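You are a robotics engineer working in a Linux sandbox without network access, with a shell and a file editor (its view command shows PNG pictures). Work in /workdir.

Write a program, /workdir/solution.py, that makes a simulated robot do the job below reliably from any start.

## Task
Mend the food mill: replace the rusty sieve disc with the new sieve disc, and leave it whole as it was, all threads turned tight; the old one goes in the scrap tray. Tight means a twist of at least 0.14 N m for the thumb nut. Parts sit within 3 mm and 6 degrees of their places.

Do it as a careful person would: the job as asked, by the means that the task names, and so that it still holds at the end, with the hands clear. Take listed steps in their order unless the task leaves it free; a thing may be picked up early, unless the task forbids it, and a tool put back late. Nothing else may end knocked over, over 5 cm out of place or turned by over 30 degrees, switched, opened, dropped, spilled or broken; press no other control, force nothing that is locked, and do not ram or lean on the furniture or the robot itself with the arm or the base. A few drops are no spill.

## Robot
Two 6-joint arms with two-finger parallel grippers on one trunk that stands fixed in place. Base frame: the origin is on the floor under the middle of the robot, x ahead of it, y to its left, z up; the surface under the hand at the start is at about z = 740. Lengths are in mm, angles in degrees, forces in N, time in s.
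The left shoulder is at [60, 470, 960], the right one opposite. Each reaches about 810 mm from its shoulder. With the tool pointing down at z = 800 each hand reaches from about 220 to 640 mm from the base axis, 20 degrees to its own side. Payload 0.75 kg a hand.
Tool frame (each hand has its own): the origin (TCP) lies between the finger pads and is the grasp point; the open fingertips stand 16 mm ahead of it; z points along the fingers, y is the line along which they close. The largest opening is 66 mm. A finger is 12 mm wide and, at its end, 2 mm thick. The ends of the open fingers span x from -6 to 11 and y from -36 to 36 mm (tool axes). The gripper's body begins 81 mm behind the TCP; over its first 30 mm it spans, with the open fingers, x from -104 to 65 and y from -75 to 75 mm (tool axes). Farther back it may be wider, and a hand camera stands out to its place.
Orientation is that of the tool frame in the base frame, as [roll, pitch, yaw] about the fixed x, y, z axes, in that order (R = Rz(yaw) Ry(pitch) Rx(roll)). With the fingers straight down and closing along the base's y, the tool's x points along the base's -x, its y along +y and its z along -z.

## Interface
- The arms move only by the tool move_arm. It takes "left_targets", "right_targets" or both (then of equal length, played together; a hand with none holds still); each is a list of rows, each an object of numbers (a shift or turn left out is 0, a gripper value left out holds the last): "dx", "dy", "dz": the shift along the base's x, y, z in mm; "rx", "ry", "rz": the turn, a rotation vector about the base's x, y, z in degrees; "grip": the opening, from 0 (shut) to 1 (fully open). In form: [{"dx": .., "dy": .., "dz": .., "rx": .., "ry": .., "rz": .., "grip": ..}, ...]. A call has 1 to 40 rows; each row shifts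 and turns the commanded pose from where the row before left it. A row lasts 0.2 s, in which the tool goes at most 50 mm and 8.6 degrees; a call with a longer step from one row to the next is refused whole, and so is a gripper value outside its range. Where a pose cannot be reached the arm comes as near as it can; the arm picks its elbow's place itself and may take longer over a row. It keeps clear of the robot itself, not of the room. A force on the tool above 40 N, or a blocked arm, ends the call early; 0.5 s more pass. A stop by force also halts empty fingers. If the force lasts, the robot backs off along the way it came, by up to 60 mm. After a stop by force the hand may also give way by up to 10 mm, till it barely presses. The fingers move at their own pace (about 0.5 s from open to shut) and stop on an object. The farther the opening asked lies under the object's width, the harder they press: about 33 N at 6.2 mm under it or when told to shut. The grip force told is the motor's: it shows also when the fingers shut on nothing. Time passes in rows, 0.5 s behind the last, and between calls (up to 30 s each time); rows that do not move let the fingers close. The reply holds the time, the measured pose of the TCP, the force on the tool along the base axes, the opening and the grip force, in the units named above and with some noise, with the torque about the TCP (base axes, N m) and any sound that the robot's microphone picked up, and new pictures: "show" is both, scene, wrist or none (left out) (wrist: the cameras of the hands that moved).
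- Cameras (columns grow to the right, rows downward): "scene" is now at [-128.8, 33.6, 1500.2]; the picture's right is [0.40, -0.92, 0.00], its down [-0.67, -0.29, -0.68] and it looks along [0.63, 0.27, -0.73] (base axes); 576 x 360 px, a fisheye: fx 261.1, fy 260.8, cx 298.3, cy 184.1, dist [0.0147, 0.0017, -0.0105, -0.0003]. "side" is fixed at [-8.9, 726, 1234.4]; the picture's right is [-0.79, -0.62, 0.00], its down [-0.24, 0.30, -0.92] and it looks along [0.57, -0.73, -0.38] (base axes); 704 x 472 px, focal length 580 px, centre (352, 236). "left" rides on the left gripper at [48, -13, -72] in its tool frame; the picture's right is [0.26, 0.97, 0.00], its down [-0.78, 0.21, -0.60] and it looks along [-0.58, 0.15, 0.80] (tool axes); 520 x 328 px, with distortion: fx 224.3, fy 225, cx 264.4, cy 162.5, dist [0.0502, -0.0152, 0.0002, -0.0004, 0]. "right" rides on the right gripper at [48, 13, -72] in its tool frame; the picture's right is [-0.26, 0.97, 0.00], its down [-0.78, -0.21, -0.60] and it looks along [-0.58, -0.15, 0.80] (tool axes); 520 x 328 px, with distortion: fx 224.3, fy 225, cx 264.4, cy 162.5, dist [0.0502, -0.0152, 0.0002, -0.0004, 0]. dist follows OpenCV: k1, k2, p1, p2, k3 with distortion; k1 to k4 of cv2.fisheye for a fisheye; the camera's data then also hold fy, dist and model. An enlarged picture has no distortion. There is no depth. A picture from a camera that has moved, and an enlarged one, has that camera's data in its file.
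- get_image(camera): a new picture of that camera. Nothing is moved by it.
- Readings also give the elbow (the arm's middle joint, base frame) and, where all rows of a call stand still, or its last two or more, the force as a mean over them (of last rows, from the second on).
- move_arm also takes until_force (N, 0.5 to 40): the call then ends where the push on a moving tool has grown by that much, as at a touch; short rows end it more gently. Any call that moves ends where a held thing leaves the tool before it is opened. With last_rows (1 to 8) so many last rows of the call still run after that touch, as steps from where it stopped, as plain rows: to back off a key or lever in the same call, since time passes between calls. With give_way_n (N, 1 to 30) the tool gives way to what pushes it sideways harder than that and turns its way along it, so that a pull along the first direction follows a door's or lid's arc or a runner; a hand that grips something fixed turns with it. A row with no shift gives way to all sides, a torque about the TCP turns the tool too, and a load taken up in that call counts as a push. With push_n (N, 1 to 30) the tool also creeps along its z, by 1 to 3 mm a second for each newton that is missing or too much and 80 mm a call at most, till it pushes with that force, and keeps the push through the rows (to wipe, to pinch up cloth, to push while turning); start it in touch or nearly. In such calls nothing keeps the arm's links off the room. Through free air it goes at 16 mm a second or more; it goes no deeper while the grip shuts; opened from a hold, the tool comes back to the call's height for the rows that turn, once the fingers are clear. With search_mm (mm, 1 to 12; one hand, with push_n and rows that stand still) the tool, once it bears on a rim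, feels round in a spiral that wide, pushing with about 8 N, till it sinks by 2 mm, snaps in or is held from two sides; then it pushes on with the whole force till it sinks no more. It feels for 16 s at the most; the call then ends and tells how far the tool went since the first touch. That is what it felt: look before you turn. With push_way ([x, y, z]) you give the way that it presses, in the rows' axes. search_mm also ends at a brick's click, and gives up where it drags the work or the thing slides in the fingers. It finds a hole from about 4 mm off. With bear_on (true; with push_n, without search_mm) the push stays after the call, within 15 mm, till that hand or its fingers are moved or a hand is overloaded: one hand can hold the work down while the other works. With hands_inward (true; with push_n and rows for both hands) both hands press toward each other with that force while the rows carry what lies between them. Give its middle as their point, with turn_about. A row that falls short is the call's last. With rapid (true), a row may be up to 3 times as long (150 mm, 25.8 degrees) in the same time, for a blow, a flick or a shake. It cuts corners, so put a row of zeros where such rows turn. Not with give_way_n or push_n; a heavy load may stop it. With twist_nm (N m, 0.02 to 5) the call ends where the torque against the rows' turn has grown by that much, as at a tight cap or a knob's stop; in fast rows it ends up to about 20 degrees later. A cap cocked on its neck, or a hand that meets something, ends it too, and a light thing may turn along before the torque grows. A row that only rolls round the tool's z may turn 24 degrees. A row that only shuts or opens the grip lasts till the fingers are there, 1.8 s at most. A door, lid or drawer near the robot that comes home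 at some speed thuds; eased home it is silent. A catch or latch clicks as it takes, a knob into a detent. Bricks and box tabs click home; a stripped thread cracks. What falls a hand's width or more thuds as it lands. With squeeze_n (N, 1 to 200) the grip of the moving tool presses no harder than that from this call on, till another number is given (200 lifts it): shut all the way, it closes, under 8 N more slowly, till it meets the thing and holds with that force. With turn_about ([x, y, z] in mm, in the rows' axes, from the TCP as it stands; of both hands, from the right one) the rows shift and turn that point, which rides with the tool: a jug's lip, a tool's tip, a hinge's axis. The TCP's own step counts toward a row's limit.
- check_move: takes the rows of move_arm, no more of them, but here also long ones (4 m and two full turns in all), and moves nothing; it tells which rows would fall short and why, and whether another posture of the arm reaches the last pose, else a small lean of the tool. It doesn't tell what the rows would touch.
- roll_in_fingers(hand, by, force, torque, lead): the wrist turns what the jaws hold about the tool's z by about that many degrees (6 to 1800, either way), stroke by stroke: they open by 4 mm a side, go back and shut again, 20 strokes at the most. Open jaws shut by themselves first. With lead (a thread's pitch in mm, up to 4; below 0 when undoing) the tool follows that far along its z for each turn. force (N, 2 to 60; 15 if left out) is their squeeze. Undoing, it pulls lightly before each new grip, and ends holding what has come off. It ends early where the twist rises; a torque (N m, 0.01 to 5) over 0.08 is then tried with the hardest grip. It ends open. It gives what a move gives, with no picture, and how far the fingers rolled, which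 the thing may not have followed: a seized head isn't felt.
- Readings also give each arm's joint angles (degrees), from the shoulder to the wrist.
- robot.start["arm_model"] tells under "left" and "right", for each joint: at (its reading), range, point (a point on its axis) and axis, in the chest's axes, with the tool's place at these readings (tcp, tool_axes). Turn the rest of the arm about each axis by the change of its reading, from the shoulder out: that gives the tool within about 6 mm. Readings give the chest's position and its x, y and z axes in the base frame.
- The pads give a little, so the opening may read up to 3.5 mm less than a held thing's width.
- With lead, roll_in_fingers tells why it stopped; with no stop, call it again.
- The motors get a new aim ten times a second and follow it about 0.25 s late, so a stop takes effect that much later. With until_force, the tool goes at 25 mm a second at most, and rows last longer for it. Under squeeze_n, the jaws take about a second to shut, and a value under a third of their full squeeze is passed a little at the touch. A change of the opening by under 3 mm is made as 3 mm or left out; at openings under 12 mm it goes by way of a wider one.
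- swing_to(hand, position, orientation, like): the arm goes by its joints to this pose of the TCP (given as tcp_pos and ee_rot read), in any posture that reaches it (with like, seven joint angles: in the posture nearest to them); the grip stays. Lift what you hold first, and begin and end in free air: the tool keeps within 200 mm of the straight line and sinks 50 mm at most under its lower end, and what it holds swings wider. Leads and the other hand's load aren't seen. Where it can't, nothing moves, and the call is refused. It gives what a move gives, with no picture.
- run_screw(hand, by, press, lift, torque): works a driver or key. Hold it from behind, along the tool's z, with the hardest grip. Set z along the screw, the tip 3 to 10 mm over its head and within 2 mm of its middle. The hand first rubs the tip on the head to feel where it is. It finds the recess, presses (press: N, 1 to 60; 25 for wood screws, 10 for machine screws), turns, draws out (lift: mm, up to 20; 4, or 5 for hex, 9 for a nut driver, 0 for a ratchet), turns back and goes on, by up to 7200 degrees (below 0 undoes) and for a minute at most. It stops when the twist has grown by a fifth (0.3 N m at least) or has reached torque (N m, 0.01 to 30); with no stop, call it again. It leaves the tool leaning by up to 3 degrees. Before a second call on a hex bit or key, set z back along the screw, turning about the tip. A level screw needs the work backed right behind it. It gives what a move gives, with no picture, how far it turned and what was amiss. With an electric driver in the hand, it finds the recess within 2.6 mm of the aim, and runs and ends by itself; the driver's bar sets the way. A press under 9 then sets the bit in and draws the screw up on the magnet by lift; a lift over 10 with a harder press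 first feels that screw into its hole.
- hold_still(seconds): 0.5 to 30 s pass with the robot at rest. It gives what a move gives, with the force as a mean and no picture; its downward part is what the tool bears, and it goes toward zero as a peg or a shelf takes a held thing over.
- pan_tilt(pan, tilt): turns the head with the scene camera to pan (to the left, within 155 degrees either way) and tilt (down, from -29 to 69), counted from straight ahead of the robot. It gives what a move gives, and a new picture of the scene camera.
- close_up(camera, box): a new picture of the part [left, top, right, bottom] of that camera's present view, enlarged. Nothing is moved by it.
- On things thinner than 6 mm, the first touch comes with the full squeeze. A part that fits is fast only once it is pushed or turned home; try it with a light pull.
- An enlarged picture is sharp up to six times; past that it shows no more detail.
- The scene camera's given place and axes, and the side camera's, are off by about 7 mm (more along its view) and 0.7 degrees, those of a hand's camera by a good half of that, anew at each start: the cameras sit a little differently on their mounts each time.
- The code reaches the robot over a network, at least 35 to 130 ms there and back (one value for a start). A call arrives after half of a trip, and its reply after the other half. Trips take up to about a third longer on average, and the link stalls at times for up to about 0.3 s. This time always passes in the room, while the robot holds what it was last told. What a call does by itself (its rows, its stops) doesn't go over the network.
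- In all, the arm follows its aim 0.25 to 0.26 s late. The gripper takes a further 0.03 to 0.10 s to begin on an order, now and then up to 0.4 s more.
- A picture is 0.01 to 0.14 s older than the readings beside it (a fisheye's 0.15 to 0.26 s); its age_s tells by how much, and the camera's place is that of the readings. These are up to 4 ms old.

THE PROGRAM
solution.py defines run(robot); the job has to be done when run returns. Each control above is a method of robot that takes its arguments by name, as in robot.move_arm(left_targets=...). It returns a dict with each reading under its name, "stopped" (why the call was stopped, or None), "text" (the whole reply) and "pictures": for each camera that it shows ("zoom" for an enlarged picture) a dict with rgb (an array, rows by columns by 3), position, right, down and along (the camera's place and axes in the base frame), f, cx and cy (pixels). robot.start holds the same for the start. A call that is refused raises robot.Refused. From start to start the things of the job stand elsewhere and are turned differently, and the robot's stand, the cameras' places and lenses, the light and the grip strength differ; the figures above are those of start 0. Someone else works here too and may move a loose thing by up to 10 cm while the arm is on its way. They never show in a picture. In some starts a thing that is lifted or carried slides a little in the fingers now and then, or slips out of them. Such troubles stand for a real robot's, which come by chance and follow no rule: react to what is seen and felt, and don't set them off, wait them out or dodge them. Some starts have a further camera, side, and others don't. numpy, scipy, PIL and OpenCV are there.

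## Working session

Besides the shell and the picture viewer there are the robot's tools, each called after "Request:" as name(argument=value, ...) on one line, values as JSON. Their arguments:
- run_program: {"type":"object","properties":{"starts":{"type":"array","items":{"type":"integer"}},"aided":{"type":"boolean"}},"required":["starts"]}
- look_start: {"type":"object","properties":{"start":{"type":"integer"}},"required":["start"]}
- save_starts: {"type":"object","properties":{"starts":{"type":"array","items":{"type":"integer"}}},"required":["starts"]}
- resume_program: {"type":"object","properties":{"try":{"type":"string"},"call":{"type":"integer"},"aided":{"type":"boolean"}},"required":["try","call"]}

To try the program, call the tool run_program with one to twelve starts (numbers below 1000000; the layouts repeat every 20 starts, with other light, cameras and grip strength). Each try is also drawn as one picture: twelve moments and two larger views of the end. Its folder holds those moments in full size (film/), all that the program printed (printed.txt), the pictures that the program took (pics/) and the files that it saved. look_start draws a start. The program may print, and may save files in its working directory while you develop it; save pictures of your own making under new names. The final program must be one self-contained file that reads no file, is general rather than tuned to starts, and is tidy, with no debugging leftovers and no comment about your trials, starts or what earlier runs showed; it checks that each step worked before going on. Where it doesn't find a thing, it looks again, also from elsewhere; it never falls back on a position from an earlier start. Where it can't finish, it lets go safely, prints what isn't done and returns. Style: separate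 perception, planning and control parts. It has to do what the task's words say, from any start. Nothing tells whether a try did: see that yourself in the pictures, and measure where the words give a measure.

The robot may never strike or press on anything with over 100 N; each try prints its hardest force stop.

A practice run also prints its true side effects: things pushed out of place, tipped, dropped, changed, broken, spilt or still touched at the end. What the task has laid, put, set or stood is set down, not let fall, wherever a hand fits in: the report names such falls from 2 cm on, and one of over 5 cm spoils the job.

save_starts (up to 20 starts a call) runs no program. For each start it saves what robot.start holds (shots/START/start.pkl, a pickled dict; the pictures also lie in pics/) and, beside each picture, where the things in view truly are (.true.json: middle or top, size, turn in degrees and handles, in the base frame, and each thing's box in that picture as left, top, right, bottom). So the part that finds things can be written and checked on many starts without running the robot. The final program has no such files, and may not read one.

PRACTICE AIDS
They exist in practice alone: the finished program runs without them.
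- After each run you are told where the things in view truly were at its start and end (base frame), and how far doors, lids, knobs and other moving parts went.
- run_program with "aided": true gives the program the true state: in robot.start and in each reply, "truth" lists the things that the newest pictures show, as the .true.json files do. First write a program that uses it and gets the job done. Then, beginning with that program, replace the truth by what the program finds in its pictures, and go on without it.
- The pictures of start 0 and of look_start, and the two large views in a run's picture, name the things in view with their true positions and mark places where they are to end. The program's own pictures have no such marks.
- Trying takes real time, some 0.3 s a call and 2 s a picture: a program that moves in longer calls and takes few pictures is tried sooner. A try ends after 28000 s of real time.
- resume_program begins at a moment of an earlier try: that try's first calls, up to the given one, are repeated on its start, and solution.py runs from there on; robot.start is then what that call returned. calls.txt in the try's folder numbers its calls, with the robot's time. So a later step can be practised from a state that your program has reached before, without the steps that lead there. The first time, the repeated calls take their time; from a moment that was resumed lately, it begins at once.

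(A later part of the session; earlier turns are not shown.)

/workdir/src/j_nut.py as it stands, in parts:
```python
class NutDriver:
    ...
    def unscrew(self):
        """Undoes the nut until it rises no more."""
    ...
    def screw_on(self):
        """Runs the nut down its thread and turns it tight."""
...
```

```bash
cd /workdir; cat src/j_nut.py src/f_arm.py
```

```text
class NutDriver:
    """Turns the thumb nut stroke by stroke, bearing down on it so that the mill stays put."""

    PITCH = 1.0
    PRESS = 7.0                         # N; more where the nut is tight
    TIGHT = 0.28                        # N m

    def __init__(self, team, eyes, scene):
        self.team, self.eyes, self.scene, self.nut = team, eyes, scene, scene.nut
        self.arm = self.tilt = self.azimuths = None
        self.tight = False

    def plan(self):
        """Chooses the arm, and the sweep of its strokes."""
        top = raised(self.scene.seat(self.nut), self.nut.rest)
        options = [(*stroke_range(arm.chain, top), arm) for arm in self.team.nearest_first(top[:3, 3])]
        options = [option for option in options if option[1]]
        if not options:
            raise Trouble("no arm can turn the thumb nut")
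        self.tilt, self.azimuths, self.arm = max(options, key=lambda option: len(option[1]) // 4 - option[0])

    def tool_at(self, azimuth):
        return stroke_pose(self.nut.pose, azimuth, self.tilt)

    @property
    def azimuth(self):
        middle = np.mean(self.azimuths)
        return middle + wrap(azimuth_of(-self.arm.tool[:3, 0]) - middle)

    def measure(self, shift=4):
        """Sees from the hand where the mill is; gives the nut's height over its seat."""
        scene, nut = self.scene, self.nut
        view = self.eyes.look(self.arm, scene.bowl.outline, 0)
        self.scene.follow_mill([view], shift)
        nut.pose = raised(scene.seat(nut), scene.off_seat(nut)[1])
        if not scene.refit(nut, [view], np.diag([0.4, 0.4, shift, 0, 0, 0])[:3], least=0.25):
            raise Lost(nut)
        return scene.off_seat(nut)[1]

    def approach(self, azimuth):
        """Brings the open fingers round the nut."""
        arm = self.arm
        arm.focus = np.zeros(3)
        self.team.travel(arm, posture_over(arm.chain, self.tool_at(azimuth), 35))
        self.measure(8)
        arm.grip(self.nut.width + 12)
        arm.slide(raised(self.tool_at(azimuth), 15), 10, across=1.0, height=3, angle=1.0)
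        arm.slide(self.tool_at(azimuth), 8, across=1.0, height=2, angle=1.0)

    def grasp(self, azimuth, firm):
        """Centres the fingers on the nut, shuts them and bears down."""
        arm = self.arm
        arm.settle(self.tool_at(azimuth), across=0.5, height=1.2, angle=0.6)
        if abs(arm.grip(0, 30) - self.nut.width + 1) > 2.5:
            raise Lost(self.nut)
        arm.press(self.PRESS + 5 * firm)

    def turn_to(self, azimuth, step=23.0, **options):
        """Turns the hand, as it stands, about the spindle; False if the twist stopped it."""
        arm, path = self.arm, [self.arm.q]
        way, hub = azimuth - self.azimuth, pose(carry(arm.tool, (0, 0, PAD[2])))
        for by in np.linspace(0, way, int(abs(way) / step) + 2)[1:]:
            path.append(arm.chain.true_joints(hub @ upright(0, 0, 0, by) @ inverse(hub) @ arm.tool, path[-1])
                        if self.tilt else arm.q - by * np.eye(6)[5])
            if path[-1] is None:
                raise Trouble("the arm can't follow the thumb nut round")
        done = arm.follow(path[1:], free=False, **options)
        if not done and "torque" not in str(arm.reply["stopped"]):
            self.let_go()
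            self.leave()
            raise Lost(self.scene.bowl)
        return done

    def stroke(self, end, **options):
        """Turns the nut briskly; False if the twist stopped it."""
        return self.turn_to((self.azimuth + end) / 2, **options) and self.turn_to(end, **options)

    def let_go(self):
        self.arm.relax()
        self.arm.grip(self.nut.width + 12)

    def leave(self):
        self.arm.follow(straight(self.arm.chain, self.arm.q, 35 * UP))

    def unscrew(self):
        """Undoes the nut until it rises no more."""
        self.plan()
        self.tight = False
        start, end = self.azimuths[0], self.azimuths[-1]
        rise = self.PITCH * (end - start) / 360
        self.approach(start)
        heights = [self.measure()]
        while len(heights) < 3 or heights[-1] < 0.7 * self.nut.rest or heights[-1] - heights[-3] > 1.2 * rise:
            if len(heights) * rise > 2.5 * self.nut.rest:
                raise Trouble("the thumb nut doesn't come loose")
            firm = heights[-1] < 1.2 and heights[-1] - heights[0] < 0.5
            self.grasp(start, firm)
            if firm:
                self.turn_to(start + 40, 4)
            self.stroke(end)
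            self.let_go()
            self.turn_to(start)
            heights.append(self.measure())
        self.leave()

    def creep(self, end):
        """Turns the nut on by little steps, while the fingers stay in place on it; True once it is tight."""
        arm, lowest, twists = self.arm, self.arm.tool[2, 3] - 4, [0.0]
        while self.azimuth > end and arm.tool[2, 3] > lowest and len(twists) < 60:
            self.turn_to(self.azimuth - (2 if twists[-1] > self.TIGHT else 4 if twists[-1] > 0.1 else 12), 6)
            twists.append(arm.torque[2])
            if min(twists[-2:]) > self.TIGHT:
                return True
        return False

    def screw_on(self):
        """Runs the nut down its thread and turns it tight."""
        self.plan()
        start, end = self.azimuths[-1], self.azimuths[0]
        drop = self.PITCH * (start - end) / 360
        self.approach(start)
        checked = tight = False
        for _ in range(int(2.5 * self.nut.rest / drop)):
            careful = self.measure() < drop + 0.8 or checked
            self.grasp(start, careful)
            tight = careful and self.creep(end)
            checked = not careful and not self.stroke(end, twist_nm=0.2)
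            self.let_go()
            if tight:
                break
            self.turn_to(start)
        self.tight = tight and self.measure() < 1.5
        self.leave()


# =============================================================================
# Control: the arms
# =============================================================================

class Arm:
    """Drives one arm to true poses, making up for the sag and friction of its joints."""

    SAG = np.array([0, 1.45, 0.5, 2.5, 2.5, 0])                 # for a lever of 500 mm
    FRICTION = np.array([0.14, 0.2, 0.37, 0.1, 0.22, 0.18])     # how far a joint trails its aim
    LOADED_FRICTION = np.array([0, 1.0, 0, 0, 0, 0])            # more for a lever of 500 mm
    LEARNING = np.array([0.2, 0.4, 0.2, 0.2, 0.2, 0.2])
    GIVE = np.array([0.35, 0.3, 0.3, 1.0, 1.0, 0])              # for a torque of 1 N m
    NOISE = np.array([0.02, 0.03, 0.04, 0.08, 0.08, 0.1])       # errors not worth a move

    def __init__(self, robot, side):
        self.robot, self.side = robot, side
        self.chain = Chain(robot.start, side)
        self.load = self.grasp = None       # the part that it holds, and the tool's pose on it
        self.take(robot.start)
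        self.aim = self.q.copy()            # the joints of the commanded pose
        self.aim_known = False
        self.bias = np.zeros(6)             # added to the aim while the hand presses
        self.trim = np.zeros(6)             # the sag that the model leaves unexplained
        self.focus = np.zeros(3)            # the point, in the tool frame, that has to be exact

    def take(self, reply):
        """Takes the readings from a reply."""
        side = self.side
        self.reply = reply
        self.opening = reply[side + "_width"]
        self.force = np.array(reply[side + "_force"])
        self.torque = np.array(reply[side + "_wrist_torque"])
        read = pose(reply[side + "_tcp_pos"],
                    Rotation.from_euler("xyz", reply[side + "_ee_rot"], degrees=True).as_matrix())
        self.q = self.chain.fused(np.array(reply[side + "_joint angles"])[Chain.JOINTS], read)
        if self.load:
            self.load.pose = self.tool @ inverse(self.grasp)
        return reply

    @property
    def tool(self):
        return self.chain.true_pose(self.q)

    @property
    def camera(self):
        return self.tool @ self.chain.mount()

    def bodies(self, tool):
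        """The shapes and poses of the hand and its load, were the tool at this pose."""
        return hand_at(tool, self.opening) + ([(self.load.shape, tool @ inverse(self.grasp))] if self.load else [])

    def spine(self, q):
        """Points from the elbow to the fingers."""
        tool, points, _ = self.chain.forward(q)
        wrist = carry(tool, (0, 0, -200))
        return np.vstack([np.linspace(points[2], wrist, 8), np.linspace(wrist, tool[:3, 3], 6)])

    def swing(self, q):
        """Lets the robot go to a posture, which makes its commanded pose known."""
        read = self.chain.read_pose(q)
        angles = Rotation.from_matrix(read[:3, :3]).as_euler("xyz", degrees=True)
        self.take(self.robot.swing_to(hand=self.side, position=read[:3, 3].tolist(),
                                      orientation=angles.tolist(), like=np.insert(q, 2, 0).tolist()))
        self.aim, self.aim_known = q.copy(), True

    def send(self, rows, **options):
        """Plays rows; False if the robot stopped them and set its aim where it stood."""
        for first in range(0, len(rows), 40):
            self.take(self.robot.move_arm(**{self.side + "_targets": rows[first:first + 40]}, **options))
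            stopped = self.reply["stopped"] or "hand out of reach" in self.reply["text"]
            if stopped:
                self.bias = np.zeros(6)
                self.aim, self.aim_known = self.aim_for(self.q), False
            if self.load and (self.opening < self.load.width - 5 or "left the tool" in str(stopped)):
                part, self.load = self.load, None
                raise Dropped(part)
            if stopped:
                return False
        return True

    def rows_to(self, aim):
        """Rows that bring the commanded pose to these joints."""
        step = difference(self.chain.read_pose(self.aim), self.chain.read_pose(aim))
        rolls = np.abs(aim - self.aim)[:5].max() < 0.01
        count = int(max(np.linalg.norm(step[:3]) / 48, np.linalg.norm(step[3:]) / (23.5 if rolls else 8.4))) + 1
        self.aim = aim
        return [dict(zip(("dx", "dy", "dz", "rx", "ry", "rz"), map(float, step / count)))] * count

    def aim_for(self, q, way=0.0):
        """The aim that brings the joints to q from the given ways, or rests them there."""
        tool, points, axes = self.chain.forward(q)
        lever = -np.cross(axes, carry(tool, (0, 0, -120)) - points)[:, 2] / 500
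        lead = way * (self.FRICTION + self.LOADED_FRICTION * np.abs(lever))
        return q - self.SAG * lever - self.trim + self.bias + lead

    def follow(self, path, free=True, **options):
        """Moves through a list of joint readings; False if the robot stopped on the way."""
        if free and not self.aim_known:
            self.swing(self.aim_for(self.q))
        rows, last = [], self.q
        for q in path:
            way = np.clip((q - last) * len(path) / self.NOISE, -1, 1).astype(int)
            if not rows and len(path) > 1:
                rows += self.rows_to(self.aim_for(last, way))
            rows += self.rows_to(self.aim_for(q, way))
            last = q
        rows += [{}] * 3 + self.rows_to(self.aim_for(last))
        if not self.send(rows, **options):
            return False
        if free:
            self.trim += self.LEARNING * np.abs(way) * np.clip(self.q - last, -0.8, 0.8)
        return True

    def line(self, target, step):
        """Joint readings along the straight way to a true pose."""
        start, path, q = self.tool, [], self.q
        way = difference(start, target)
        count = int(max(np.linalg.norm(way[:3]) / step, np.linalg.norm(way[3:]) / min(7, step / 2))) + 1
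        for i in range(1, count + 1):
            q = self.chain.true_joints(displaced(start, way * i / count), q)
            if q is None:
                raise Trouble(f"the {self.side} arm can't reach its goal")
            path.append(q)
        return path

    def error(self, target):
        """Shift of the focus and turn of the tool that are left to a true pose."""
        focus = pose(self.focus)
        return difference(self.tool @ focus, target @ focus)

    def correction(self, target, allowed):
        """Joint readings for a pose nearby. The shoulder, which sticks most, moves only if it has to."""
        tool, jacobian = self.chain.jacobian(self.q)
        jacobian[:3] += np.radians(np.cross(jacobian[3:].T, tool[:3, :3] @ self.focus)).T
        jacobian, error = jacobian / allowed[:, None], self.error(target) / allowed
        for used in ([1, 0, 1, 1, 1, 1], [1] * 6):
            terms = jacobian * used
            step = np.linalg.solve(terms.T @ terms + 0.1 * np.eye(6), terms.T @ error)
            if np.linalg.norm(error - terms @ step) < 0.7:
                break
        return self.q + step * 3 / max(np.abs(step).max(), 3)

    def settle(self, target, across=0.6, height=1.5, angle=0.7, tries=6):
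        """Corrects the pose until it is on the target; gives the error in parts of what is allowed."""
        allowed = np.array([across, across, height, angle, angle, angle])
        for attempt in range(tries + 1):
            left = max(np.linalg.norm(part) for part in np.split(self.error(target) / allowed, [2, 3]))
            if left < 1 or attempt == tries:
                break
            self.follow([self.correction(target, allowed)])
        return left

    def slide(self, target, step=25.0, **within):
        """Goes straight to a true pose."""
        self.follow(self.line(target, step))
        return self.settle(target, **within)

    def lower(self, target, past=8.0, step=7.0):
        """Goes down to a pose, and past it, until something bears; gives the height that is left."""
        above = -self.error(target)[2]
        while True:
            height = max(above - step, -past)
            self.follow(self.line(raised(target, height), step + 5), free=False)
            before, above = above, -self.error(target)[2]
            if before - above < 1.0 or (height == -past and above < 3 - past):
                break
        self.relax()
        return above

    def relax(self):
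        self.bias = np.zeros(6)
        self.send(self.rows_to(self.aim_for(self.q)))

    def press(self, force):
        """Bears straight down on what it holds, until the bias is taken away."""
        newton = -self.GIVE * np.degrees(self.chain.jacobian(self.q)[1][2]) / 1000
        asked = force
        for _ in range(4):
            self.bias = asked * newton
            if not self.send(self.rows_to(self.aim_for(self.q)) + [{}] * 2) or self.force[2] > force - 2:
                break
            asked += min(force - self.force[2], 0.4 * force)

    def grip(self, opening, squeeze=200):
        self.send([{"grip": float(np.clip(opening / OPEN, 0, 1))}], squeeze_n=squeeze)
        return self.opening

    def lens(self, q):
        """Where the hand's camera would look in a posture, and what the fingers would cover."""
        lens, tool = View(self.robot.start["pictures"][self.side]), self.chain.true_pose(q)
        lens.pose, lens.hands = tool @ self.chain.mount(), hand_at(tool, self.opening)[:2]
        return lens

    def look(self, points=None, margin=0.0):
        """A picture from the hand's camera, enlarged round the points if there are any."""
        if points is None:
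            reply = self.robot.get_image(camera=self.side)
            view = View(reply["pictures"][self.side])
        else:
            reply = self.robot.close_up(camera=self.side, box=box_round(self.lens(self.q), points, margin))
            view = View(reply["pictures"]["zoom"])
        view.side, view.q = self.side, self.q
        view.pose = self.chain.true_camera(self.q, view.read_pose)
        view.hands = hand_at(view.pose @ inverse(self.chain.mount()), self.opening)[:2]
        return view


def box_round(lens, points, margin):
    """The part of a camera's view that holds the points, with a margin in mm."""
    points = np.asarray(points, float).reshape(-1, 3)
    pixels = lens.project(points) + 0.5
    seen = pixels[:, 0] > -5e3
    size = np.array([lens.width, lens.height], float)
    if not seen.any():
        return [0.0, 0.0, *size.tolist()]
    rim = margin * lens.scale(points[seen]).max()
    low = np.clip(pixels[seen].min(0) - rim, 0, size)
    high = np.clip(pixels[seen].max(0) + rim, 0, size)
    half = np.maximum((high - low) / 2, size / 12)
    middle = np.clip((low + high) / 2, half, size - half)
    return np.r_[middle - half, middle + half].round(1).tolist()
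```

```bash
cd /workdir; grep -n "CHECKPOINT\|SEATS" runs/041_start43/log.txt | cut -c1-260; grep "measure" runs/041_start43/log.txt | sed 's/measure()//' | cut -c1-150 | awk 'NR%3==0' | head -70
```

```text
1:   0  CHECKPOINT next: find the things 1s 152MB
23:  68  CHECKPOINT next: take off the thumb nut 185s 257MB
24:  68  SEATS {'rusty disc': [0.0, 0.0, 0.0, 0.0], 'paddle': [0.1, 0.1, 0.1, 0.0], 'bridge': [0.0, 0.0, 0.0, 0.0], 'crank': [0.2, 0.7, 2.5, 0.0], 'thumb nut': [0.0, 0.0, 0.0, 0.0]}
157: 197  CHECKPOINT next: take off the crank 305s 257MB
158: 197  SEATS {'rusty disc': [0.0, 0.0, 0.0, 0.0], 'paddle': [0.1, 0.1, 0.1, 0.0], 'bridge': [0.0, 0.0, 0.0, 0.0], 'crank': [0.2, 0.7, 2.5, 0.0]}
189: 224  CHECKPOINT next: take off the bridge 325s 257MB
190: 224  SEATS {'rusty disc': [0.0, 0.0, 0.0, 0.0], 'paddle': [0.1, 0.1, 0.1, 0.0], 'bridge': [0.0, 0.0, 0.0, 0.0]}
221: 248  CHECKPOINT next: take off the paddle 345s 257MB
222: 248  SEATS {'rusty disc': [0.0, 0.0, 0.0, 0.0], 'paddle': [0.1, 0.1, 0.1, 0.0]}
253: 280  CHECKPOINT next: put the rusty disc in the scrap tray 368s 257MB
254: 280  SEATS {'rusty disc': [0.0, 0.0, 0.0, 0.0]}
285: 313  CHECKPOINT next: put the rusty disc in the scrap tray 394s 257MB
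286: 313  SEATS {}
316: 337  CHECKPOINT next: put on the new disc 410s 257MB
317: 337  SEATS {}
373: 395  CHECKPOINT next: put on the paddle 449s 257MB
374: 395  SEATS {'new disc': [0.4, -1.3, 0.5, 0.0]}
429: 454  CHECKPOINT next: put on the bridge 493s 257MB
430: 454  SEATS {'new disc': [0.4, -1.3, 0.5, 0.0], 'paddle': [0.4, -0.1, 0.4, 0.0]}
492: 520  CHECKPOINT next: put on the crank 540s 257MB
493: 520  SEATS {'new disc': [0.4, -1.3, 0.5, 0.0], 'paddle': [0.4, -0.1, 0.4, 0.0], 'bridge': [1.8, -0.8, 0.6, 0.1]}
555: 580  CHECKPOINT next: put on the thumb nut 580s 257MB
556: 580  SEATS {'new disc': [0.4, -1.3, 0.5, 0.0], 'paddle': [0.4, -0.1, 0.4, 0.0], 'bridge': [1.8, -0.8, 0.6, 0.1], 'crank': [0.7, -0.5, 2.6, -1.2]}
632: 644  CHECKPOINT next: turn the thumb nut tight 626s 257MB
633: 644  SEATS {'new disc': [0.4, -1.3, 0.5, 0.0], 'paddle': [0.4, -0.1, 0.4, 0.0], 'bridge': [1.8, -0.8, 0.6, 0.1], 'crank': [0.7, -0.5, 2.6, -1.2], 'thumb nut': [1.1, 4.4, 2.1, 0.0]}
762: 773  CHECKPOINT next: check the mill 765s 257MB
763: 773  SEATS {'new disc': [0.4, -1.3, 0.5, 0.0], 'paddle': [0.4, -0.1, 0.4, 0.0], 'bridge': [1.8, -0.8, 0.6, 0.1], 'crank': [0.7, -0.5, 2.6, -1.2], 'thumb nut': [0.1, -0.2, 0.0, 0.0]}
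773: 777  CHECKPOINT next: put on the crank 771s 257MB
774: 777  SEATS {'new disc': [0.4, -1.3, 0.5, 0.0], 'paddle': [0.4, -0.1, 0.4, 0.0], 'bridge': [1.3, -0.5, 1.2, 0.1], 'crank': [0.6, 2.6, 3.3, 0.4], 'thumb nut': [0.4, -0.0, 1.9, 0.0]}
901: 900  CHECKPOINT next: put on the crank 879s 257MB
902: 900  SEATS {'new disc': [0.4, -1.3, 0.5, 0.0], 'paddle': [0.4, -0.1, 0.4, 0.0], 'bridge': [1.3, -0.5, 1.2, 0.1], 'crank': [0.6, 2.6, 3.3, 0.4]}
960: 952  CHECKPOINT next: put on the thumb nut 913s 257MB
961: 952  SEATS {'new disc': [0.4, -1.3, 0.5, 0.0], 'paddle': [0.4, -0.1, 0.4, 0.0], 'bridge': [1.3, -0.5, 1.2, 0.1], 'crank': [0.7, -0.9, 3.7, 5.8]}
1045:1038  CHECKPOINT next: turn the thumb nut tight 971s 257MB
1046:1038  SEATS {'new disc': [0.4, -1.3, 0.5, 0.0], 'paddle': [0.4, -0.1, 0.4, 0.0], 'bridge': [1.3, -0.5, 1.2, 0.1], 'crank': [0.7, -0.9, 3.7, 5.8], 'thumb nut': [0.2, 5.1, 1.0, 0.0]}
1175:1169  CHECKPOINT next: check the mill 1112s 257MB
1176:1169  SEATS {'new disc': [0.4, -1.3, 0.5, 0.0], 'paddle': [0.4, -0.1, 0.4, 0.0], 'bridge': [1.3, -0.5, 1.2, 0.1], 'crank': [0.7, -0.9, 3.7, 5.8], 'thumb nut': [0.2, -0.2, 0.0, 0.0]}
1196:1185  CHECKPOINT next: turn the thumb nut tight 1135s 257MB
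1197:1185  SEATS {'new disc': [0.4, -1.3, 0.5, 0.0], 'paddle': [0.4, -0.1, 0.4, 0.0], 'bridge': [1.1, -0.7, 1.9, 0.1], 'crank': [0.4, 1.2, 3.3, 0.3], 'thumb nut': [0.2, -0.1, 1.9, 0.0]}
1223:1204  CHECKPOINT next: check the mill 1150s 257MB
1224:1204  SEATS {'new disc': [0.4, -1.3, 0.5, 0.0], 'paddle': [0.4, -0.1, 0.4, 0.0], 'bridge': [1.1, -0.7, 1.9, 0.1], 'crank': [0.4, 1.2, 3.3, 0.3], 'thumb nut': [0.2, -0.4, 0.0, 0.0]}
1234:1208  CHECKPOINT next: end 1159s 257MB
1235:1208  SEATS {'new disc': [0.4, -1.3, 0.5, 0.0], 'paddle': [0.4, -0.1, 0.4, 0.0], 'bridge': [1.0, -0.5, 2.1, 0.0], 'crank': [0.4, 1.4, 3.2, 0.4], 'thumb nut': [0.2, -0.0, 1.9, 0.0]}
  85       -> 0.82  T: bowl [392, -95, 821] y-116.0 t0; crank [342, -147, 883] y-155.0 t3; nut [368, -135, 895] y-176.0 t0
 116       -> 3.14  T: bowl [391, -96, 821] y-116.0 t0; crank [341, -148, 883] y-155.0 t4; nut [367, -136, 897] y3.0 t0
 148       -> 5.54  T: bowl [391, -96, 821] y-117.0 t0; crank [341, -148, 883] y-154.0 t4; nut [366, -136, 900] y-176.0 t0
 646        measure(8) -> 6.28  T: bowl [391, -97, 821] y-117.0 t0; crank [340, -148, 883] y-158.0 t3; nut [366, -137, 900] y-64.0 t0
 672       -> 4.46  T: bowl [391, -98, 821] y-117.0 t0; crank [339, -149, 883] y-158.0 t3; nut [366, -138, 898] y57.0 t0
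 705       -> 1.96  T: bowl [392, -100, 821] y-118.0 t0; crank [340, -150, 883] y-158.0 t3; nut [366, -139, 896] y-117.0 t0
 772       -> -0.25  T: bowl [390, -102, 821] y-119.0 t0; crank [338, -152, 883] y-158.0 t3; nut [365, -141, 894] y-84.0 t0
 801           -> 0.56  T: bowl [390, -102, 821] y-119.0 t0; crank [338, -154, 883] y-154.0 t4; nut [364, -141, 895] y-146.0 t0
 832           -> 3.03  T: bowl [390, -103, 821] y-119.0 t0; crank [339, -154, 883] y-153.0 t4; nut [364, -141, 897] y33.0 t0
 862           -> 5.63  T: bowl [390, -102, 821] y-119.0 t0; crank [339, -155, 883] y-152.0 t4; nut [364, -141, 900] y-147.0 t0
1051       -> 6.01  T: bowl [389, -102, 821] y-118.0 t0; crank [339, -155, 883] y-152.0 t4; nut [364, -141, 900] y-64.0 t0
1087       -> 3.65  T: bowl [391, -115, 821] y-124.0 t0; crank [335, -162, 883] y-158.0 t4; nut [362, -151, 897] y123.0 t0
1116       -> 1.07  T: bowl [392, -123, 821] y-128.0 t0; crank [334, -166, 883] y-162.0 t4; nut [361, -157, 895] y-56.0 t0
1187        measure(8) -> 0.31  T: bowl [391, -126, 821] y-128.0 t0; crank [331, -166, 883] y-168.0 t3; nut [359, -160, 894] y-76.0 t0
```

```bash
cd /workdir; sed -n '762,774p;1045,1235p' runs/041_start43/log.txt | cut -c1-190 | grep -v "grip(right, 3[0-9]" | head -150; grep -n "def seated" -A12 src/d_fit.py; grep -n "def off_seat" -A14 src/d_fit.py
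```

```text
 773  CHECKPOINT next: check the mill 765s 257MB
 773  SEATS {'new disc': [0.4, -1.3, 0.5, 0.0], 'paddle': [0.4, -0.1, 0.4, 0.0], 'bridge': [1.8, -0.8, 0.6, 0.1], 'crank': [0.7, -0.5, 2.6, -1.2], 'thumb nut': [0.1, -0.2, 0.0, 0.0]}
 773  check()
 773    inspect(food mill, [40,55,70])
 777        sightings(food mill, [V146,V147], [<0.0 0.0 0.0 y0.0 l0.0>], [ 322.02 -175.4   705.  ], [ 392.02 -105.4   775.  ]) -> [[<356.9 -140.8 740.0 y-118.7 l0.0>,0.71],[<357.2 -140.2 740
 777      identify(food mill, [V146,V147]) -> [<357.1 -140.4 740.0 y-118.8 l0.0>,0.70] 
 777    = inspect [V146,V147] 
 777    fit_on_spindle(crank, [V146,V147]) -> [<357.1 -140.6 866.3 y-157.7 l1.6>,0.64] 
 777    refit(bridge, [V146,V147], arr) -> True s0.63 d[-0.77 -0.19  0.27 -1.17 -1.32  0.01] <357.5 -139.2 831.5 y-118.7 l1.2>
 777    refit(crank, [V146,V147], arr) -> True s0.69 d[ 0.45 -0.12  1.31  0.66 -1.55 -0.28] <357.6 -140.8 867.6 y-158.0 l3.3>
 777    refit(thumb nut, [V146,V147], arr) -> True s0.62 d[-0.24 -0.27  0.21 -1.2  -1.51 -0.01] <356.9 -140.8 886.0 y111.2 l1.9>
 777  CHECKPOINT next: put on the crank 771s 257MB
 777  SEATS {'new disc': [0.4, -1.3, 0.5, 0.0], 'paddle': [0.4, -0.1, 0.4, 0.0], 'bridge': [1.3, -0.5, 1.2, 0.1], 'crank': [0.6, 2.6, 3.3, 0.4], 'thumb nut': [0.4, -0.0, 1.9, 0.0]}
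1038  CHECKPOINT next: turn the thumb nut tight 971s 257MB
1038  SEATS {'new disc': [0.4, -1.3, 0.5, 0.0], 'paddle': [0.4, -0.1, 0.4, 0.0], 'bridge': [1.3, -0.5, 1.2, 0.1], 'crank': [0.7, -0.9, 3.7, 5.8], 'thumb nut': [0.2, 5.1, 1.0, 0.0]}
1038  tighten()
1038    screw_on()
1038      approach(200)
1040          refit(food mill, [V192], arr) -> True s0.82 d[-0.9  -0.02  0.    0.    0.   -3.67] <356.0 -141.1 740.0 y-121.9 l0.0>
1040          refit(thumb nut, [V192], arr) -> True s0.61 d[0.11 0.03 1.34 0.   0.   0.  ] <356.1 -141.1 892.4 y-91.9 l0.0>
1040        measure(8) -> 6.44  T: bowl [389, -102, 821] y-118.0 t0; crank [339, -155, 883] y-152.0 t4; nut [364, -141, 900] y-64.0 t0
1041        grip(right, 41.90) -> 41.30 F[1.5 2.1 0. ]
1047        settle(right, <356.1 -141.1 926.9 y20.0 l180.0>) -> 0.99 [-0.99 -0.06  0.55 -0.33  0.79 -0.09]
1050        settle(right, <356.1 -141.1 911.9 y20.0 l180.0>) -> 0.45 [ 0.17  0.42  0.2  -0.1   0.17 -0.1 ]
1051        refit(food mill, [V193], arr) -> True s0.76 d[ 0.02  0.36  0.    0.    0.   -0.03] <356.1 -140.8 740.0 y-122.0 l0.0>
1051        refit(thumb nut, [V193], arr) -> True s0.61 d[ 0.16  0.06 -0.44  0.    0.    0.  ] <356.2 -140.7 892.0 y-92.0 l0.0>
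1051      measure() -> 6.01  T: bowl [389, -102, 821] y-118.0 t0; crank [339, -155, 883] y-152.0 t4; nut [364, -141, 900] y-64.0 t0
1053      settle(right, <356.2 -140.7 911.5 y20.0 l180.0>) -> 0.92 [-0.25 -0.26 -0.02 -0.42  0.33 -0.15]
1054      grip(right, 0, 30) -> 28.60 F[ 0.3 -1.4 -0.8]
1055      press(right, 7.00) -> None F[ 4.5  4.9 11.4]
1056      turn_to(50.07) -> True az50.0 F[2.1 3.  3.8] Tz0.02
1057      turn_to(-100) -> True az-100.0 F[ 4.3  4.  10.7] Tz0.02
1059      grip(right, 41.90) -> 41.60 F[ 1.4  1.8 -0.2]
1060      turn_to(200) -> True az199.9 F[-0.4 -0.9 -0.8] Tz-0.02
1061        refit(food mill, [V194], arr) -> True s0.76 d[-0.55 -2.61  0.    0.    0.    2.27] <355.5 -143.4 740.0 y-119.7 l0.0>
1061        refit(thumb nut, [V194], arr) -> True s0.58 d[ 0.16  0.03 -0.9   0.    0.    0.  ] <355.7 -143.4 891.1 y-89.7 l0.0>
1061      measure() -> 5.10  T: bowl [390, -105, 821] y-120.0 t0; crank [338, -157, 883] y-153.0 t4; nut [363, -144, 899] y-4.0 t0
1065      settle(right, <355.7 -143.4 910.6 y20.0 l180.0>) -> 0.87 [-0.32 -0.3   0.    0.05 -0.04 -0.01]
1066      grip(right, 0, 30) -> 28.60 F[ 2.   1.7 -0.4]
1067      press(right, 7.00) -> None F[ 4.4  5.6 10.5]
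1068      turn_to(50.01) -> True az50.3 F[1.6 0.4 2.1] Tz0.05
1069      turn_to(-100) -> True az-99.7 F[6.8 4.9 5.8] Tz0.05
1071      grip(right, 41.90) -> 42.10 F[ 0.3  0.1 -0.9]
1072      turn_to(200) -> True az200.1 F[2.2 1.8 0.9] Tz-0.01
1073        refit(food mill, [V195], arr) -> True s0.81 d[-0.79 -3.57  0.    0.    0.   -2.04] <354.7 -147.0 740.0 y-121.7 l0.0>
1073        refit(thumb nut, [V195], arr) -> True s0.61 d[ 0.16 -0.01 -0.62  0.    0.    0.  ] <354.9 -147.0 890.5 y-91.7 l0.0>
1073      measure() -> 4.49  T: bowl [390, -110, 821] y-122.0 t0; crank [336, -159, 883] y-156.0 t4; nut [362, -148, 898] y61.0 t0
1079      settle(right, <354.9 -147.0 910.0 y20.0 l180.0>) -> 0.50 [ 0.02  0.25  0.11  0.08 -0.02 -0.06]
1080      grip(right, 0, 30) -> 28.10 F[-1.4  0.3  1.2]
1081      press(right, 7.00) -> None F[2.3 3.5 6.8]
1082      turn_to(50.05) -> True az50.2 F[1.5 0.1 1.9] Tz0.01
1083      turn_to(-100) -> True az-99.9 F[3.1 3.4 8. ] Tz0.02
1085      grip(right, 41.90) -> 42.10 F[-1.3 -1.2 -2.1]
1086      turn_to(200) -> True az200.0 F[1.  0.8 0.2] Tz-0.03
1087        refit(food mill, [V196], arr) -> True s0.82 d[-0.61 -3.78  0.    0.    0.   -2.44] <354.1 -150.7 740.0 y-124.2 l0.0>
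1087        refit(thumb nut, [V196], arr) -> True s0.64 d[ 0.12 -0.03 -0.83  0.    0.    0.  ] <354.2 -150.8 889.7 y-94.2 l0.0>
1087      measure() -> 3.65  T: bowl [391, -115, 821] y-124.0 t0; crank [335, -162, 883] y-158.0 t4; nut [362, -151, 897] y123.0 t0
1089      settle(right, <354.2 -150.8 909.2 y20.0 l180.0>) -> 0.72 [-0.12  0.34 -0.39  0.05  0.13 -0.05]
1090      grip(right, 0, 30) -> 28.10 F[-1.2  0.5  0.1]
1091      press(right, 7.00) -> None F[ 4.7  4.3 10.9]
1092      turn_to(50.06) -> True az50.4 F[1.1 0.8 1.6] Tz0.04
1093      turn_to(-100) -> True az-100.0 F[2.5 3.9 6.2] Tz0.02
1095      grip(right, 41.90) -> 42.10 F[-1.  -0.9 -1.3]
1096      turn_to(200) -> True az199.9 F[1.1 2.1 0.5] Tz-0.03
1097        refit(food mill, [V197], arr) -> True s0.83 d[-0.13 -2.71  0.    0.    0.   -1.35] <354.0 -153.5 740.0 y-125.5 l0.0>
1097        refit(thumb nut, [V197], arr) -> True s0.61 d[ 0.13 -0.06 -0.78  0.    0.    0.  ] <354.1 -153.5 888.9 y-95.5 l0.0>
1097      measure() -> 2.88  T: bowl [392, -119, 821] y-126.0 t0; crank [335, -164, 883] y-160.0 t4; nut [362, -154, 897] y-177.0 t0
1098      settle(right, <354.1 -153.5 908.4 y20.0 l180.0>) -> 0.36 [-0.09 -0.15  0.12  0.04 -0.09  0.07]
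1099      grip(right, 0, 30) -> 28.10 F[ 0.4  0.6 -0.4]
1100      press(right, 7.00) -> None F[ 3.7  4.4 11.5]
1101      turn_to(50.01) -> True az50.3 F[0.1 0.7 1.4] Tz0.05
1102      turn_to(-100) -> True az-100.2 F[4.  4.2 9.3] Tz0.04
1104      grip(right, 41.90) -> 42.10 F[-1.5 -0.4 -1.3]
1105      turn_to(200) -> True az200.1 F[1.5 2.3 0.6] Tz-0.02
1106        refit(food mill, [V198], arr) -> True s0.81 d[-0.52 -1.89  0.    0.    0.   -1.1 ] <353.4 -155.3 740.0 y-126.6 l0.0>
1106        refit(thumb nut, [V198], arr) -> True s0.62 d[ 0.12 -0.13 -0.85  0.    0.    0.  ] <353.6 -155.5 888.0 y-96.6 l0.0>
1106      measure() -> 2.03  T: bowl [392, -121, 821] y-127.0 t0; crank [334, -165, 883] y-161.0 t4; nut [361, -156, 896] y-116.0 t0
1108      settle(right, <353.6 -155.5 907.5 y20.0 l180.0>) -> 0.42 [ 0.07 -0.2  -0.42  0.03  0.05  0.09]
1109      grip(right, 0, 30) -> 28.10 F[-0.8  0.8 -0.5]
1110      press(right, 7.00) -> None F[ 4.3  4.2 12.1]
1111      turn_to(49.96) -> True az50.0 F[1.9 0.2 2.9] Tz0.01
1112      turn_to(-100) -> True az-100.0 F[3.1 3.2 9.9] Tz0.01
1114      grip(right, 41.90) -> 42.10 F[-0.8 -0.4 -1.1]
1115      turn_to(200) -> True az199.9 F[2.5 2.2 0.7] Tz0.00
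1116        refit(food mill, [V199], arr) -> True s0.82 d[-0.43 -1.51  0.    0.    0.   -0.74] <353.0 -156.9 740.0 y-127.4 l0.0>
1116        refit(thumb nut, [V199], arr) -> True s0.63 d[ 0.12 -0.05 -0.96  0.    0.    0.  ] <353.1 -156.9 887.1 y-97.4 l0.0>
1116      measure() -> 1.07  T: bowl [392, -123, 821] y-128.0 t0; crank [334, -166, 883] y-162.0 t4; nut [361, -157, 895] y-56.0 t0
1117      settle(right, <353.1 -156.9 906.6 y20.0 l180.0>) -> 0.68 [ 0.2  -0.25 -0.42  0.17 -0.31  0.2 ]
1118      grip(right, 0, 30) -> 28.10 F[0.2 1.1 1.8]
1119      press(right, 12.00) -> None F[ 4.4  4.6 15.5]
1119      creep(-100)
1120        turn_to(187.93, 6) -> True az187.8 F[ 5.   4.7 15. ] Tz0.05
1121        turn_to(175.83, 6) -> True az175.9 F[ 4.4  4.2 15.6] Tz0.03
1122        turn_to(163.93, 6) -> True az164.0 F[ 4.2  4.9 15.3] Tz0.07
1123        turn_to(151.97, 6) -> True az152.0 F[ 5.2  6.1 15.1] Tz0.03
1124        turn_to(139.97, 6) -> True az139.9 F[3.3 3.8 9.1] Tz0.02
1125        turn_to(127.90, 6) -> True az127.9 F[ 5.1  5.6 15.6] Tz0.01
1126        turn_to(115.90, 6) -> True az115.9 F[ 5.2  6.  13.1] Tz0.02
1127        turn_to(103.88, 6) -> True az104.4 F[ 4.7  6.  12.1] Tz0.07
1128        turn_to(92.39, 6) -> True az92.3 F[ 4.9  5.  11.8] Tz0.04
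1129        turn_to(80.33, 6) -> True az80.8 F[3.5 4.1 9.8] Tz0.05
1130        turn_to(68.82, 6) -> True az69.3 F[4.9 3.9 9.9] Tz0.06
1131        turn_to(57.26, 6) -> True az57.4 F[ 5.5  5.2 14.4] Tz0.04
1132        turn_to(45.44, 6) -> True az45.3 F[ 2.8  3.5 10.5] Tz0.06
1133        turn_to(33.32, 6) -> True az33.6 F[ 6.8  5.5 13.6] Tz0.07
1134        turn_to(21.57, 6) -> True az21.9 F[ 4.9  5.5 13.2] Tz0.04
1135        turn_to(9.87, 6) -> True az10.0 F[ 5.6  4.9 13.7] Tz0.05
1136        turn_to(-1.96, 6) -> True az-2.1 F[3.5 3.6 9.8] Tz0.06
1137        turn_to(-14.14, 6) -> True az-14.1 F[ 5.9  5.2 14.2] Tz0.07
1138        turn_to(-26.11, 6) -> True az-26.1 F[4.  4.1 9.8] Tz0.04
1139        turn_to(-38.08, 6) -> True az-38.0 F[ 3.2  3.7 10.9] Tz0.06
1140        turn_to(-49.99, 6) -> True az-49.9 F[ 4.   3.2 11.1] Tz0.06
1141        turn_to(-61.90, 6) -> True az-62.0 F[ 5.7  4.2 16.2] Tz0.02
1142        turn_to(-73.99, 6) -> True az-74.0 F[ 4.3  4.  11.2] Tz0.01
1143        turn_to(-86.00, 6) -> True az-85.9 F[ 5.   4.5 15.7] Tz0.06
1144        turn_to(-97.88, 6) -> True az-97.9 F[ 5.   5.3 15.9] Tz0.03
1145        turn_to(-109.89, 6) -> True az-109.9 F[ 3.7  4.9 15.6] Tz0.05
1145      = creep False 
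1147      grip(right, 41.90) -> 42.10 F[-1.8 -1.4 -1.7]
1148      turn_to(200) -> True az199.8 F[3.  3.5 0.4] Tz0.00
1149        refit(food mill, [V200], arr) -> True s0.88 d[-0.75 -0.77  0.    0.    0.   -0.01] <352.3 -157.6 740.0 y-127.4 l0.0>
1149        refit(thumb nut, [V200], arr) -> True s0.61 d[ 0.1  -0.03 -0.7   0.    0.    0.  ] <352.4 -157.7 886.4 y-97.4 l0.0>
1149      measure() -> 0.37  T: bowl [391, -124, 821] y-128.0 t0; crank [333, -167, 883] y-162.0 t4; nut [360, -158, 894] y-6.0 t0
1152      settle(right, <352.4 -157.7 905.9 y20.0 l180.0>) -> 0.38 [-0.03 -0.12  0.05 -0.03  0.23  0.  ]
1153      grip(right, 0, 30) -> 28.90 F[ 1.   0.7 -0.2]
1154      press(right, 12.00) -> None F[ 4.   5.  13.7]
1154      creep(-100)
1155        turn_to(187.98, 6) -> True az187.9 F[ 5.6  5.8 15.8] Tz0.03
1156        turn_to(175.91, 6) -> True az175.7 F[ 5.6  5.  15.6] Tz0.04
1157        turn_to(163.74, 6) -> True az163.6 F[ 3.8  5.5 15. ] Tz0.04
1158        turn_to(151.58, 6) -> True az151.7 F[ 4.   5.4 14.7] Tz0.05
1159        turn_to(139.71, 6) -> True az140.1 F[ 6.3  4.3 14.7] Tz0.11
1160        turn_to(136.05, 6) -> True az136.7 F[ 5.   5.7 15.6] Tz0.11
1161        turn_to(132.70, 6) -> True az132.9 F[ 6.7  6.1 15.3] Tz0.05
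1162        turn_to(120.91, 6) -> True az121.8 F[ 5.5  6.1 15.2] Tz0.22
1163        turn_to(117.77, 6) -> True az119.1 F[ 5.   5.1 12.8] Tz0.28
1164        turn_to(115.05, 6) -> True az116.7 F[ 5.3  5.1 13.4] Tz0.39
1165        turn_to(114.74, 6) -> True az116.4 F[ 5.4  4.7 13.5] Tz0.38
1165      = creep True 
1167      grip(right, 41.90) -> 42.10 F[ 0.  -0.5  0.7]
1168        refit(food mill, [V201], arr) -> True s0.76 d[-1.   -1.79  0.    0.    0.   -1.03] <351.3 -159.4 740.0 y-128.4 l0.0>
1168        refit(thumb nut, [V201], arr) -> True s0.58 d[ 0.22  0.01 -0.57  0.    0.    0.  ] <351.5 -159.4 885.8 y-98.4 l0.0>
1168      measure() -> -0.20  T: bowl [391, -126, 821] y-128.0 t0; crank [331, -168, 883] y-164.0 t3; nut [359, -160, 894] y-76.0 t0
1169  CHECKPOINT next: check the mill 1112s 257MB
1169  SEATS {'new disc': [0.4, -1.3, 0.5, 0.0], 'paddle': [0.4, -0.1, 0.4, 0.0], 'bridge': [1.3, -0.5, 1.2, 0.1], 'crank': [0.7, -0.9, 3.7, 5.8], 'thumb nut': [0.2, -0.2, 0.0, 0.0]}
1169  check()
1169    inspect(food mill, [40,55,70])
1173        sightings(food mill, [V202,V203], [<0.0 0.0 0.0 y0.0 l0.0>], [ 316.28 -194.42  705.  ], [ 386.28 -124.42  775.  ]) -> [[<351.4 -159.5 740.0 y-128.4 l0.0>,0.77],[<350.9 -159.8 740
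1173      identify(food mill, [V202,V203]) -> [<351.2 -159.6 740.0 y-128.4 l0.0>,0.71] 
1173    = inspect [V202,V203] 
456:    def seated(self, part):
457-        """Whether a part lies as it should when it has been put on the spindle."""
458-        if not part.in_mill:
459-            return False
460-        shift, height, lean, twist = self.off_seat(part)
461-        return shift < 4 and height < part.rest + 2.5 and lean < 7 and (abs(twist) < 4 or part is self.crank)
450:    def off_seat(self, part):
451-        """A part's shift across the spindle, its height over its seat, its lean and its twist."""
452-        between = inverse(self.seat(part)) @ part.pose
453-        twist = wrap(yaw_of(between), part.period) if part.period else 0.0
454-        return np.linalg.norm(between[:2, 3]), between[2, 3], lean_of(between), twist
455-
456-    def seated(self, part):
457-        """Whether a part lies as it should when it has been put on the spindle."""
458-        if not part.in_mill:
459-            return False
460-        shift, height, lean, twist = self.off_seat(part)
461-        return shift < 4 and height < part.rest + 2.5 and lean < 7 and (abs(twist) < 4 or part is self.crank)
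```

```bash
cd /workdir/dev; cat > dr.py <<'E'
import re,sys,glob,numpy as np
np.set_printoptions(precision=1,suppress=True,linewidth=200)
for run in sys.argv[1:]:
  for f in sorted(glob.glob('../runs/%s_start*/log.txt'%run)):
    phase=None; F=[];B=[];out=[]
    def flush():
        global F,B
        if phase and F and len(B)>1:
            d=B[-1]-B[0]; out.append('%s %s n%d F%s d%s'%(phase[:2],side[0],len(F),np.mean(F,0),d))
        F=[];B=[]
    for l in open(f):
        if 'unscrew()' in l or 'screw_on()' in l: flush(); phase='un' if 'unscrew' in l else 'on'
        m=re.search(r'press\((\w+), ([\d.]+)\) -> None F\[(.*?)\]',l)
        if m: side=m[1]; F.append([float(x) for x in m[3].split()])
        m=re.search(r'measure\(.*nut \[(-?\d+), (-?\d+)',l); n=re.search(r'measure\(.*bowl \[.*?\] y(\S+)',l)
        if m and n: B.append(np.array([float(m[1]),float(m[2]),float(n[1])]))
    flush(); print(f.split('/')[2],' | '.join(out))
E
python dr.py 039 040 041; grep -n "^def freedom" -A10 ../src/*.py
```

```text
039_start0 un r n9 F[ 3.8  3.4 11. ] d[-1. -5. -3.] | on r n8 F[ 3.6  3.4 11. ] d[-1. -4. -2.]
039_start12 un r n9 F[1.9 2.4 8.8] d[-1. -1. -1.]
039_start15 un r n9 F[2.7 2.9 8. ] d[-1. -2.  0.]
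039_start2 un r n9 F[2.8 2.9 7.9] d[-3. -2.  0.] | on r n8 F[ 3.3  3.4 10.1] d[-1. -3. -2.]
039_start21 un r n9 F[1.9 2.7 9.1] d[ 0. -1.  0.]
039_start23 un r n9 F[3.4 3.3 8.3] d[-2. -4.  0.] | on r n8 F[2.1 2.8 9.9] d[  1. -11.  -7.]
039_start25 un r n9 F[ 2.4  1.4 10.5] d[-6. -8. -2.]
039_start26 un r n9 F[2.3 2.3 8.3] d[-1. -1.  0.]
039_start27 un r n8 F[2.8 2.6 9.8] d[-2.  0.  1.]
039_start28 un r n8 F[1.9 2.  8.6] d[ 0. -2.  0.] | on r n8 F[ 3.   3.3 11.3] d[-4. -4. -2.] | on r n1 F[ 1.7  4.5 10.5] d[0. 0. 0.]
039_start29 un l n15 F[ 3.  -3.9 10.6] d[-4. -3. -2.] | un r n2 F[ 5.4  7.4 14.7] d[ 0.  0. -1.] | on r n8 F[ 2.2  3.7 12. ] d[  1. -11.  -7.] | on r n1 F[ 7.   9.3 15.5] d[0. 0. 0.]
039_start4 un r n8 F[2.2 2.5 7.7] d[ 0. -1.  0.] | on r n9 F[ 3.6  4.5 11.8] d[-4. -7. -4.]
040_start41 un r n8 F[ 2.1  3.4 10.6] d[-1.  0.  0.] | on r n10 F[ 3.6  5.4 14.1] d[ -1. -11.  -5.]
040_start44 un r n9 F[2.9 3.1 9.4] d[-1. -2.  0.] | on r n7 F[ 3.3  4.2 10.8] d[-3. -4. -2.]
040_start45 un r n9 F[1.9 1.9 9.4] d[-1. -1. -1.] | on r n8 F[ 2.4  2.2 11.3] d[-3. -3. -1.]
040_start46 un r n8 F[3.4 3.  9.7] d[ 0. -1.  0.] | on r n8 F[ 3.4  3.5 10.6] d[-1. -2. -1.]
040_start47 un r n9 F[3.6 2.8 9.3] d[-2. -1.  0.] | on r n8 F[2.7 2.8 7.7] d[-2. -3.  0.]
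040_start50 un r n8 F[2.1 2.7 9.9] d[-1. -1.  0.] | on r n8 F[ 2.7  2.7 11.2] d[-1. -6. -4.]
040_start51 un r n9 F[2.2 3.1 7.6] d[ 0. -2. -1.] | on r n8 F[ 2.5  3.  11.8] d[-2. -5. -3.]
040_start52 un r n9 F[1.4 1.8 8.2] d[-1. -2. -1.] | on r n8 F[ 3.6  2.6 10.4] d[-1. -1. -1.] | on r n1 F[ 0.6  1.  11.6] d[-1.  0.  0.]
041_start43 un r n9 F[3.1 3.1 8.7] d[-2. -2. -1.] | on r n8 F[2.2 2.4 8.4] d[-1. -4. -2.] | un r n8 F[2.7 3.3 9.3] d[-1.  0.  0.] | on r n8 F[ 4.   4.6 11.6] d[ -5. -19. -10.] | on r n1 F[ 2.3  2.6 12.4] d[-1.  0.  0.]
041_start46 un r n9 F[2.9 3.  9.5] d[ 0. -1.  0.] | on r n8 F[2.  2.9 8. ] d[-1. -2. -1.]
041_start48 un r n9 F[2.5 2.4 8.9] d[ 0. -2.  0.] | on r n8 F[ 2.8  2.5 10.1] d[-1. -1.  0.] | on r n1 F[ 1.1  3.7 11.5] d[ 0.  0. -1.]
041_start49 un l n13 F[ 5.3 -6.8 10.6] d[-19.  -5. -10.] | un r n2 F[2.  2.5 8. ] d[-1. -1.  0.] | on r n3 F[ 1.7  4.  10.5] d[-5. -8. -2.] | on r n5 F[ 3.1  4.2 10.4] d[-2. -5. -1.] | on r n1 F[ 4.8  5.2 17.6] d[0. 0. 0.]
041_start52 un r n9 F[2.4 2.  9.2] d[-1. -2.  0.] | on r n8 F[2.4 2.8 9.6] d[-3. -5. -3.] | on r n1 F[ 1.   0.8 13.8] d[0. 0. 0.]
041_start53 un r n9 F[1.  1.7 8.4] d[-4. -4. -1.] | on r n8 F[2.7 2.9 9. ] d[-5. -7. -4.]
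041_start54 un r n9 F[ 3.   3.3 10.3] d[-3. -2. -1.] | on r n8 F[ 1.4  2.2 11. ] d[-1. -8. -5.]
041_start55 un r n8 F[2.7 2.3 9. ] d[-2. -3.  0.] | on r n8 F[ 2.4  2.2 11.2] d[-2. -2. -1.] | on r n1 F[ 1.4  1.6 16.9] d[ 0. -1.  0.]
../src/d_fit.py:7:def freedom(shift, yaw=0.0, height=0.0, lean=0.0):
../src/d_fit.py-8-    """The steps (rows of shift and turn) by which a thing may lie off a guess."""
../src/d_fit.py-9-    steps = np.diag([shift, shift, height, lean, lean, yaw]).astype(float)
../src/d_fit.py-10-    return steps[steps.any(1)]
../src/d_fit.py-11-
../src/d_fit.py-12-
../src/d_fit.py-13-def play(part, at, shifts, turns, pivot):
../src/d_fit.py-14-    """Steps made of some shifts, and of turns about a point; a round part shows no turn about its axis."""
../src/d_fit.py-15-    turns = np.vstack([turns, 0.8 * np.linalg.norm(turns[0]) * at[:3, 2]]) if part.period else np.array(turns)
../src/d_fit.py-16-    return np.vstack([np.c_[shifts, np.zeros((3, 3))], np.c_[np.radians(np.cross(turns, at[:3, 3] - pivot)), turns]])
../src/d_fit.py-17-
```

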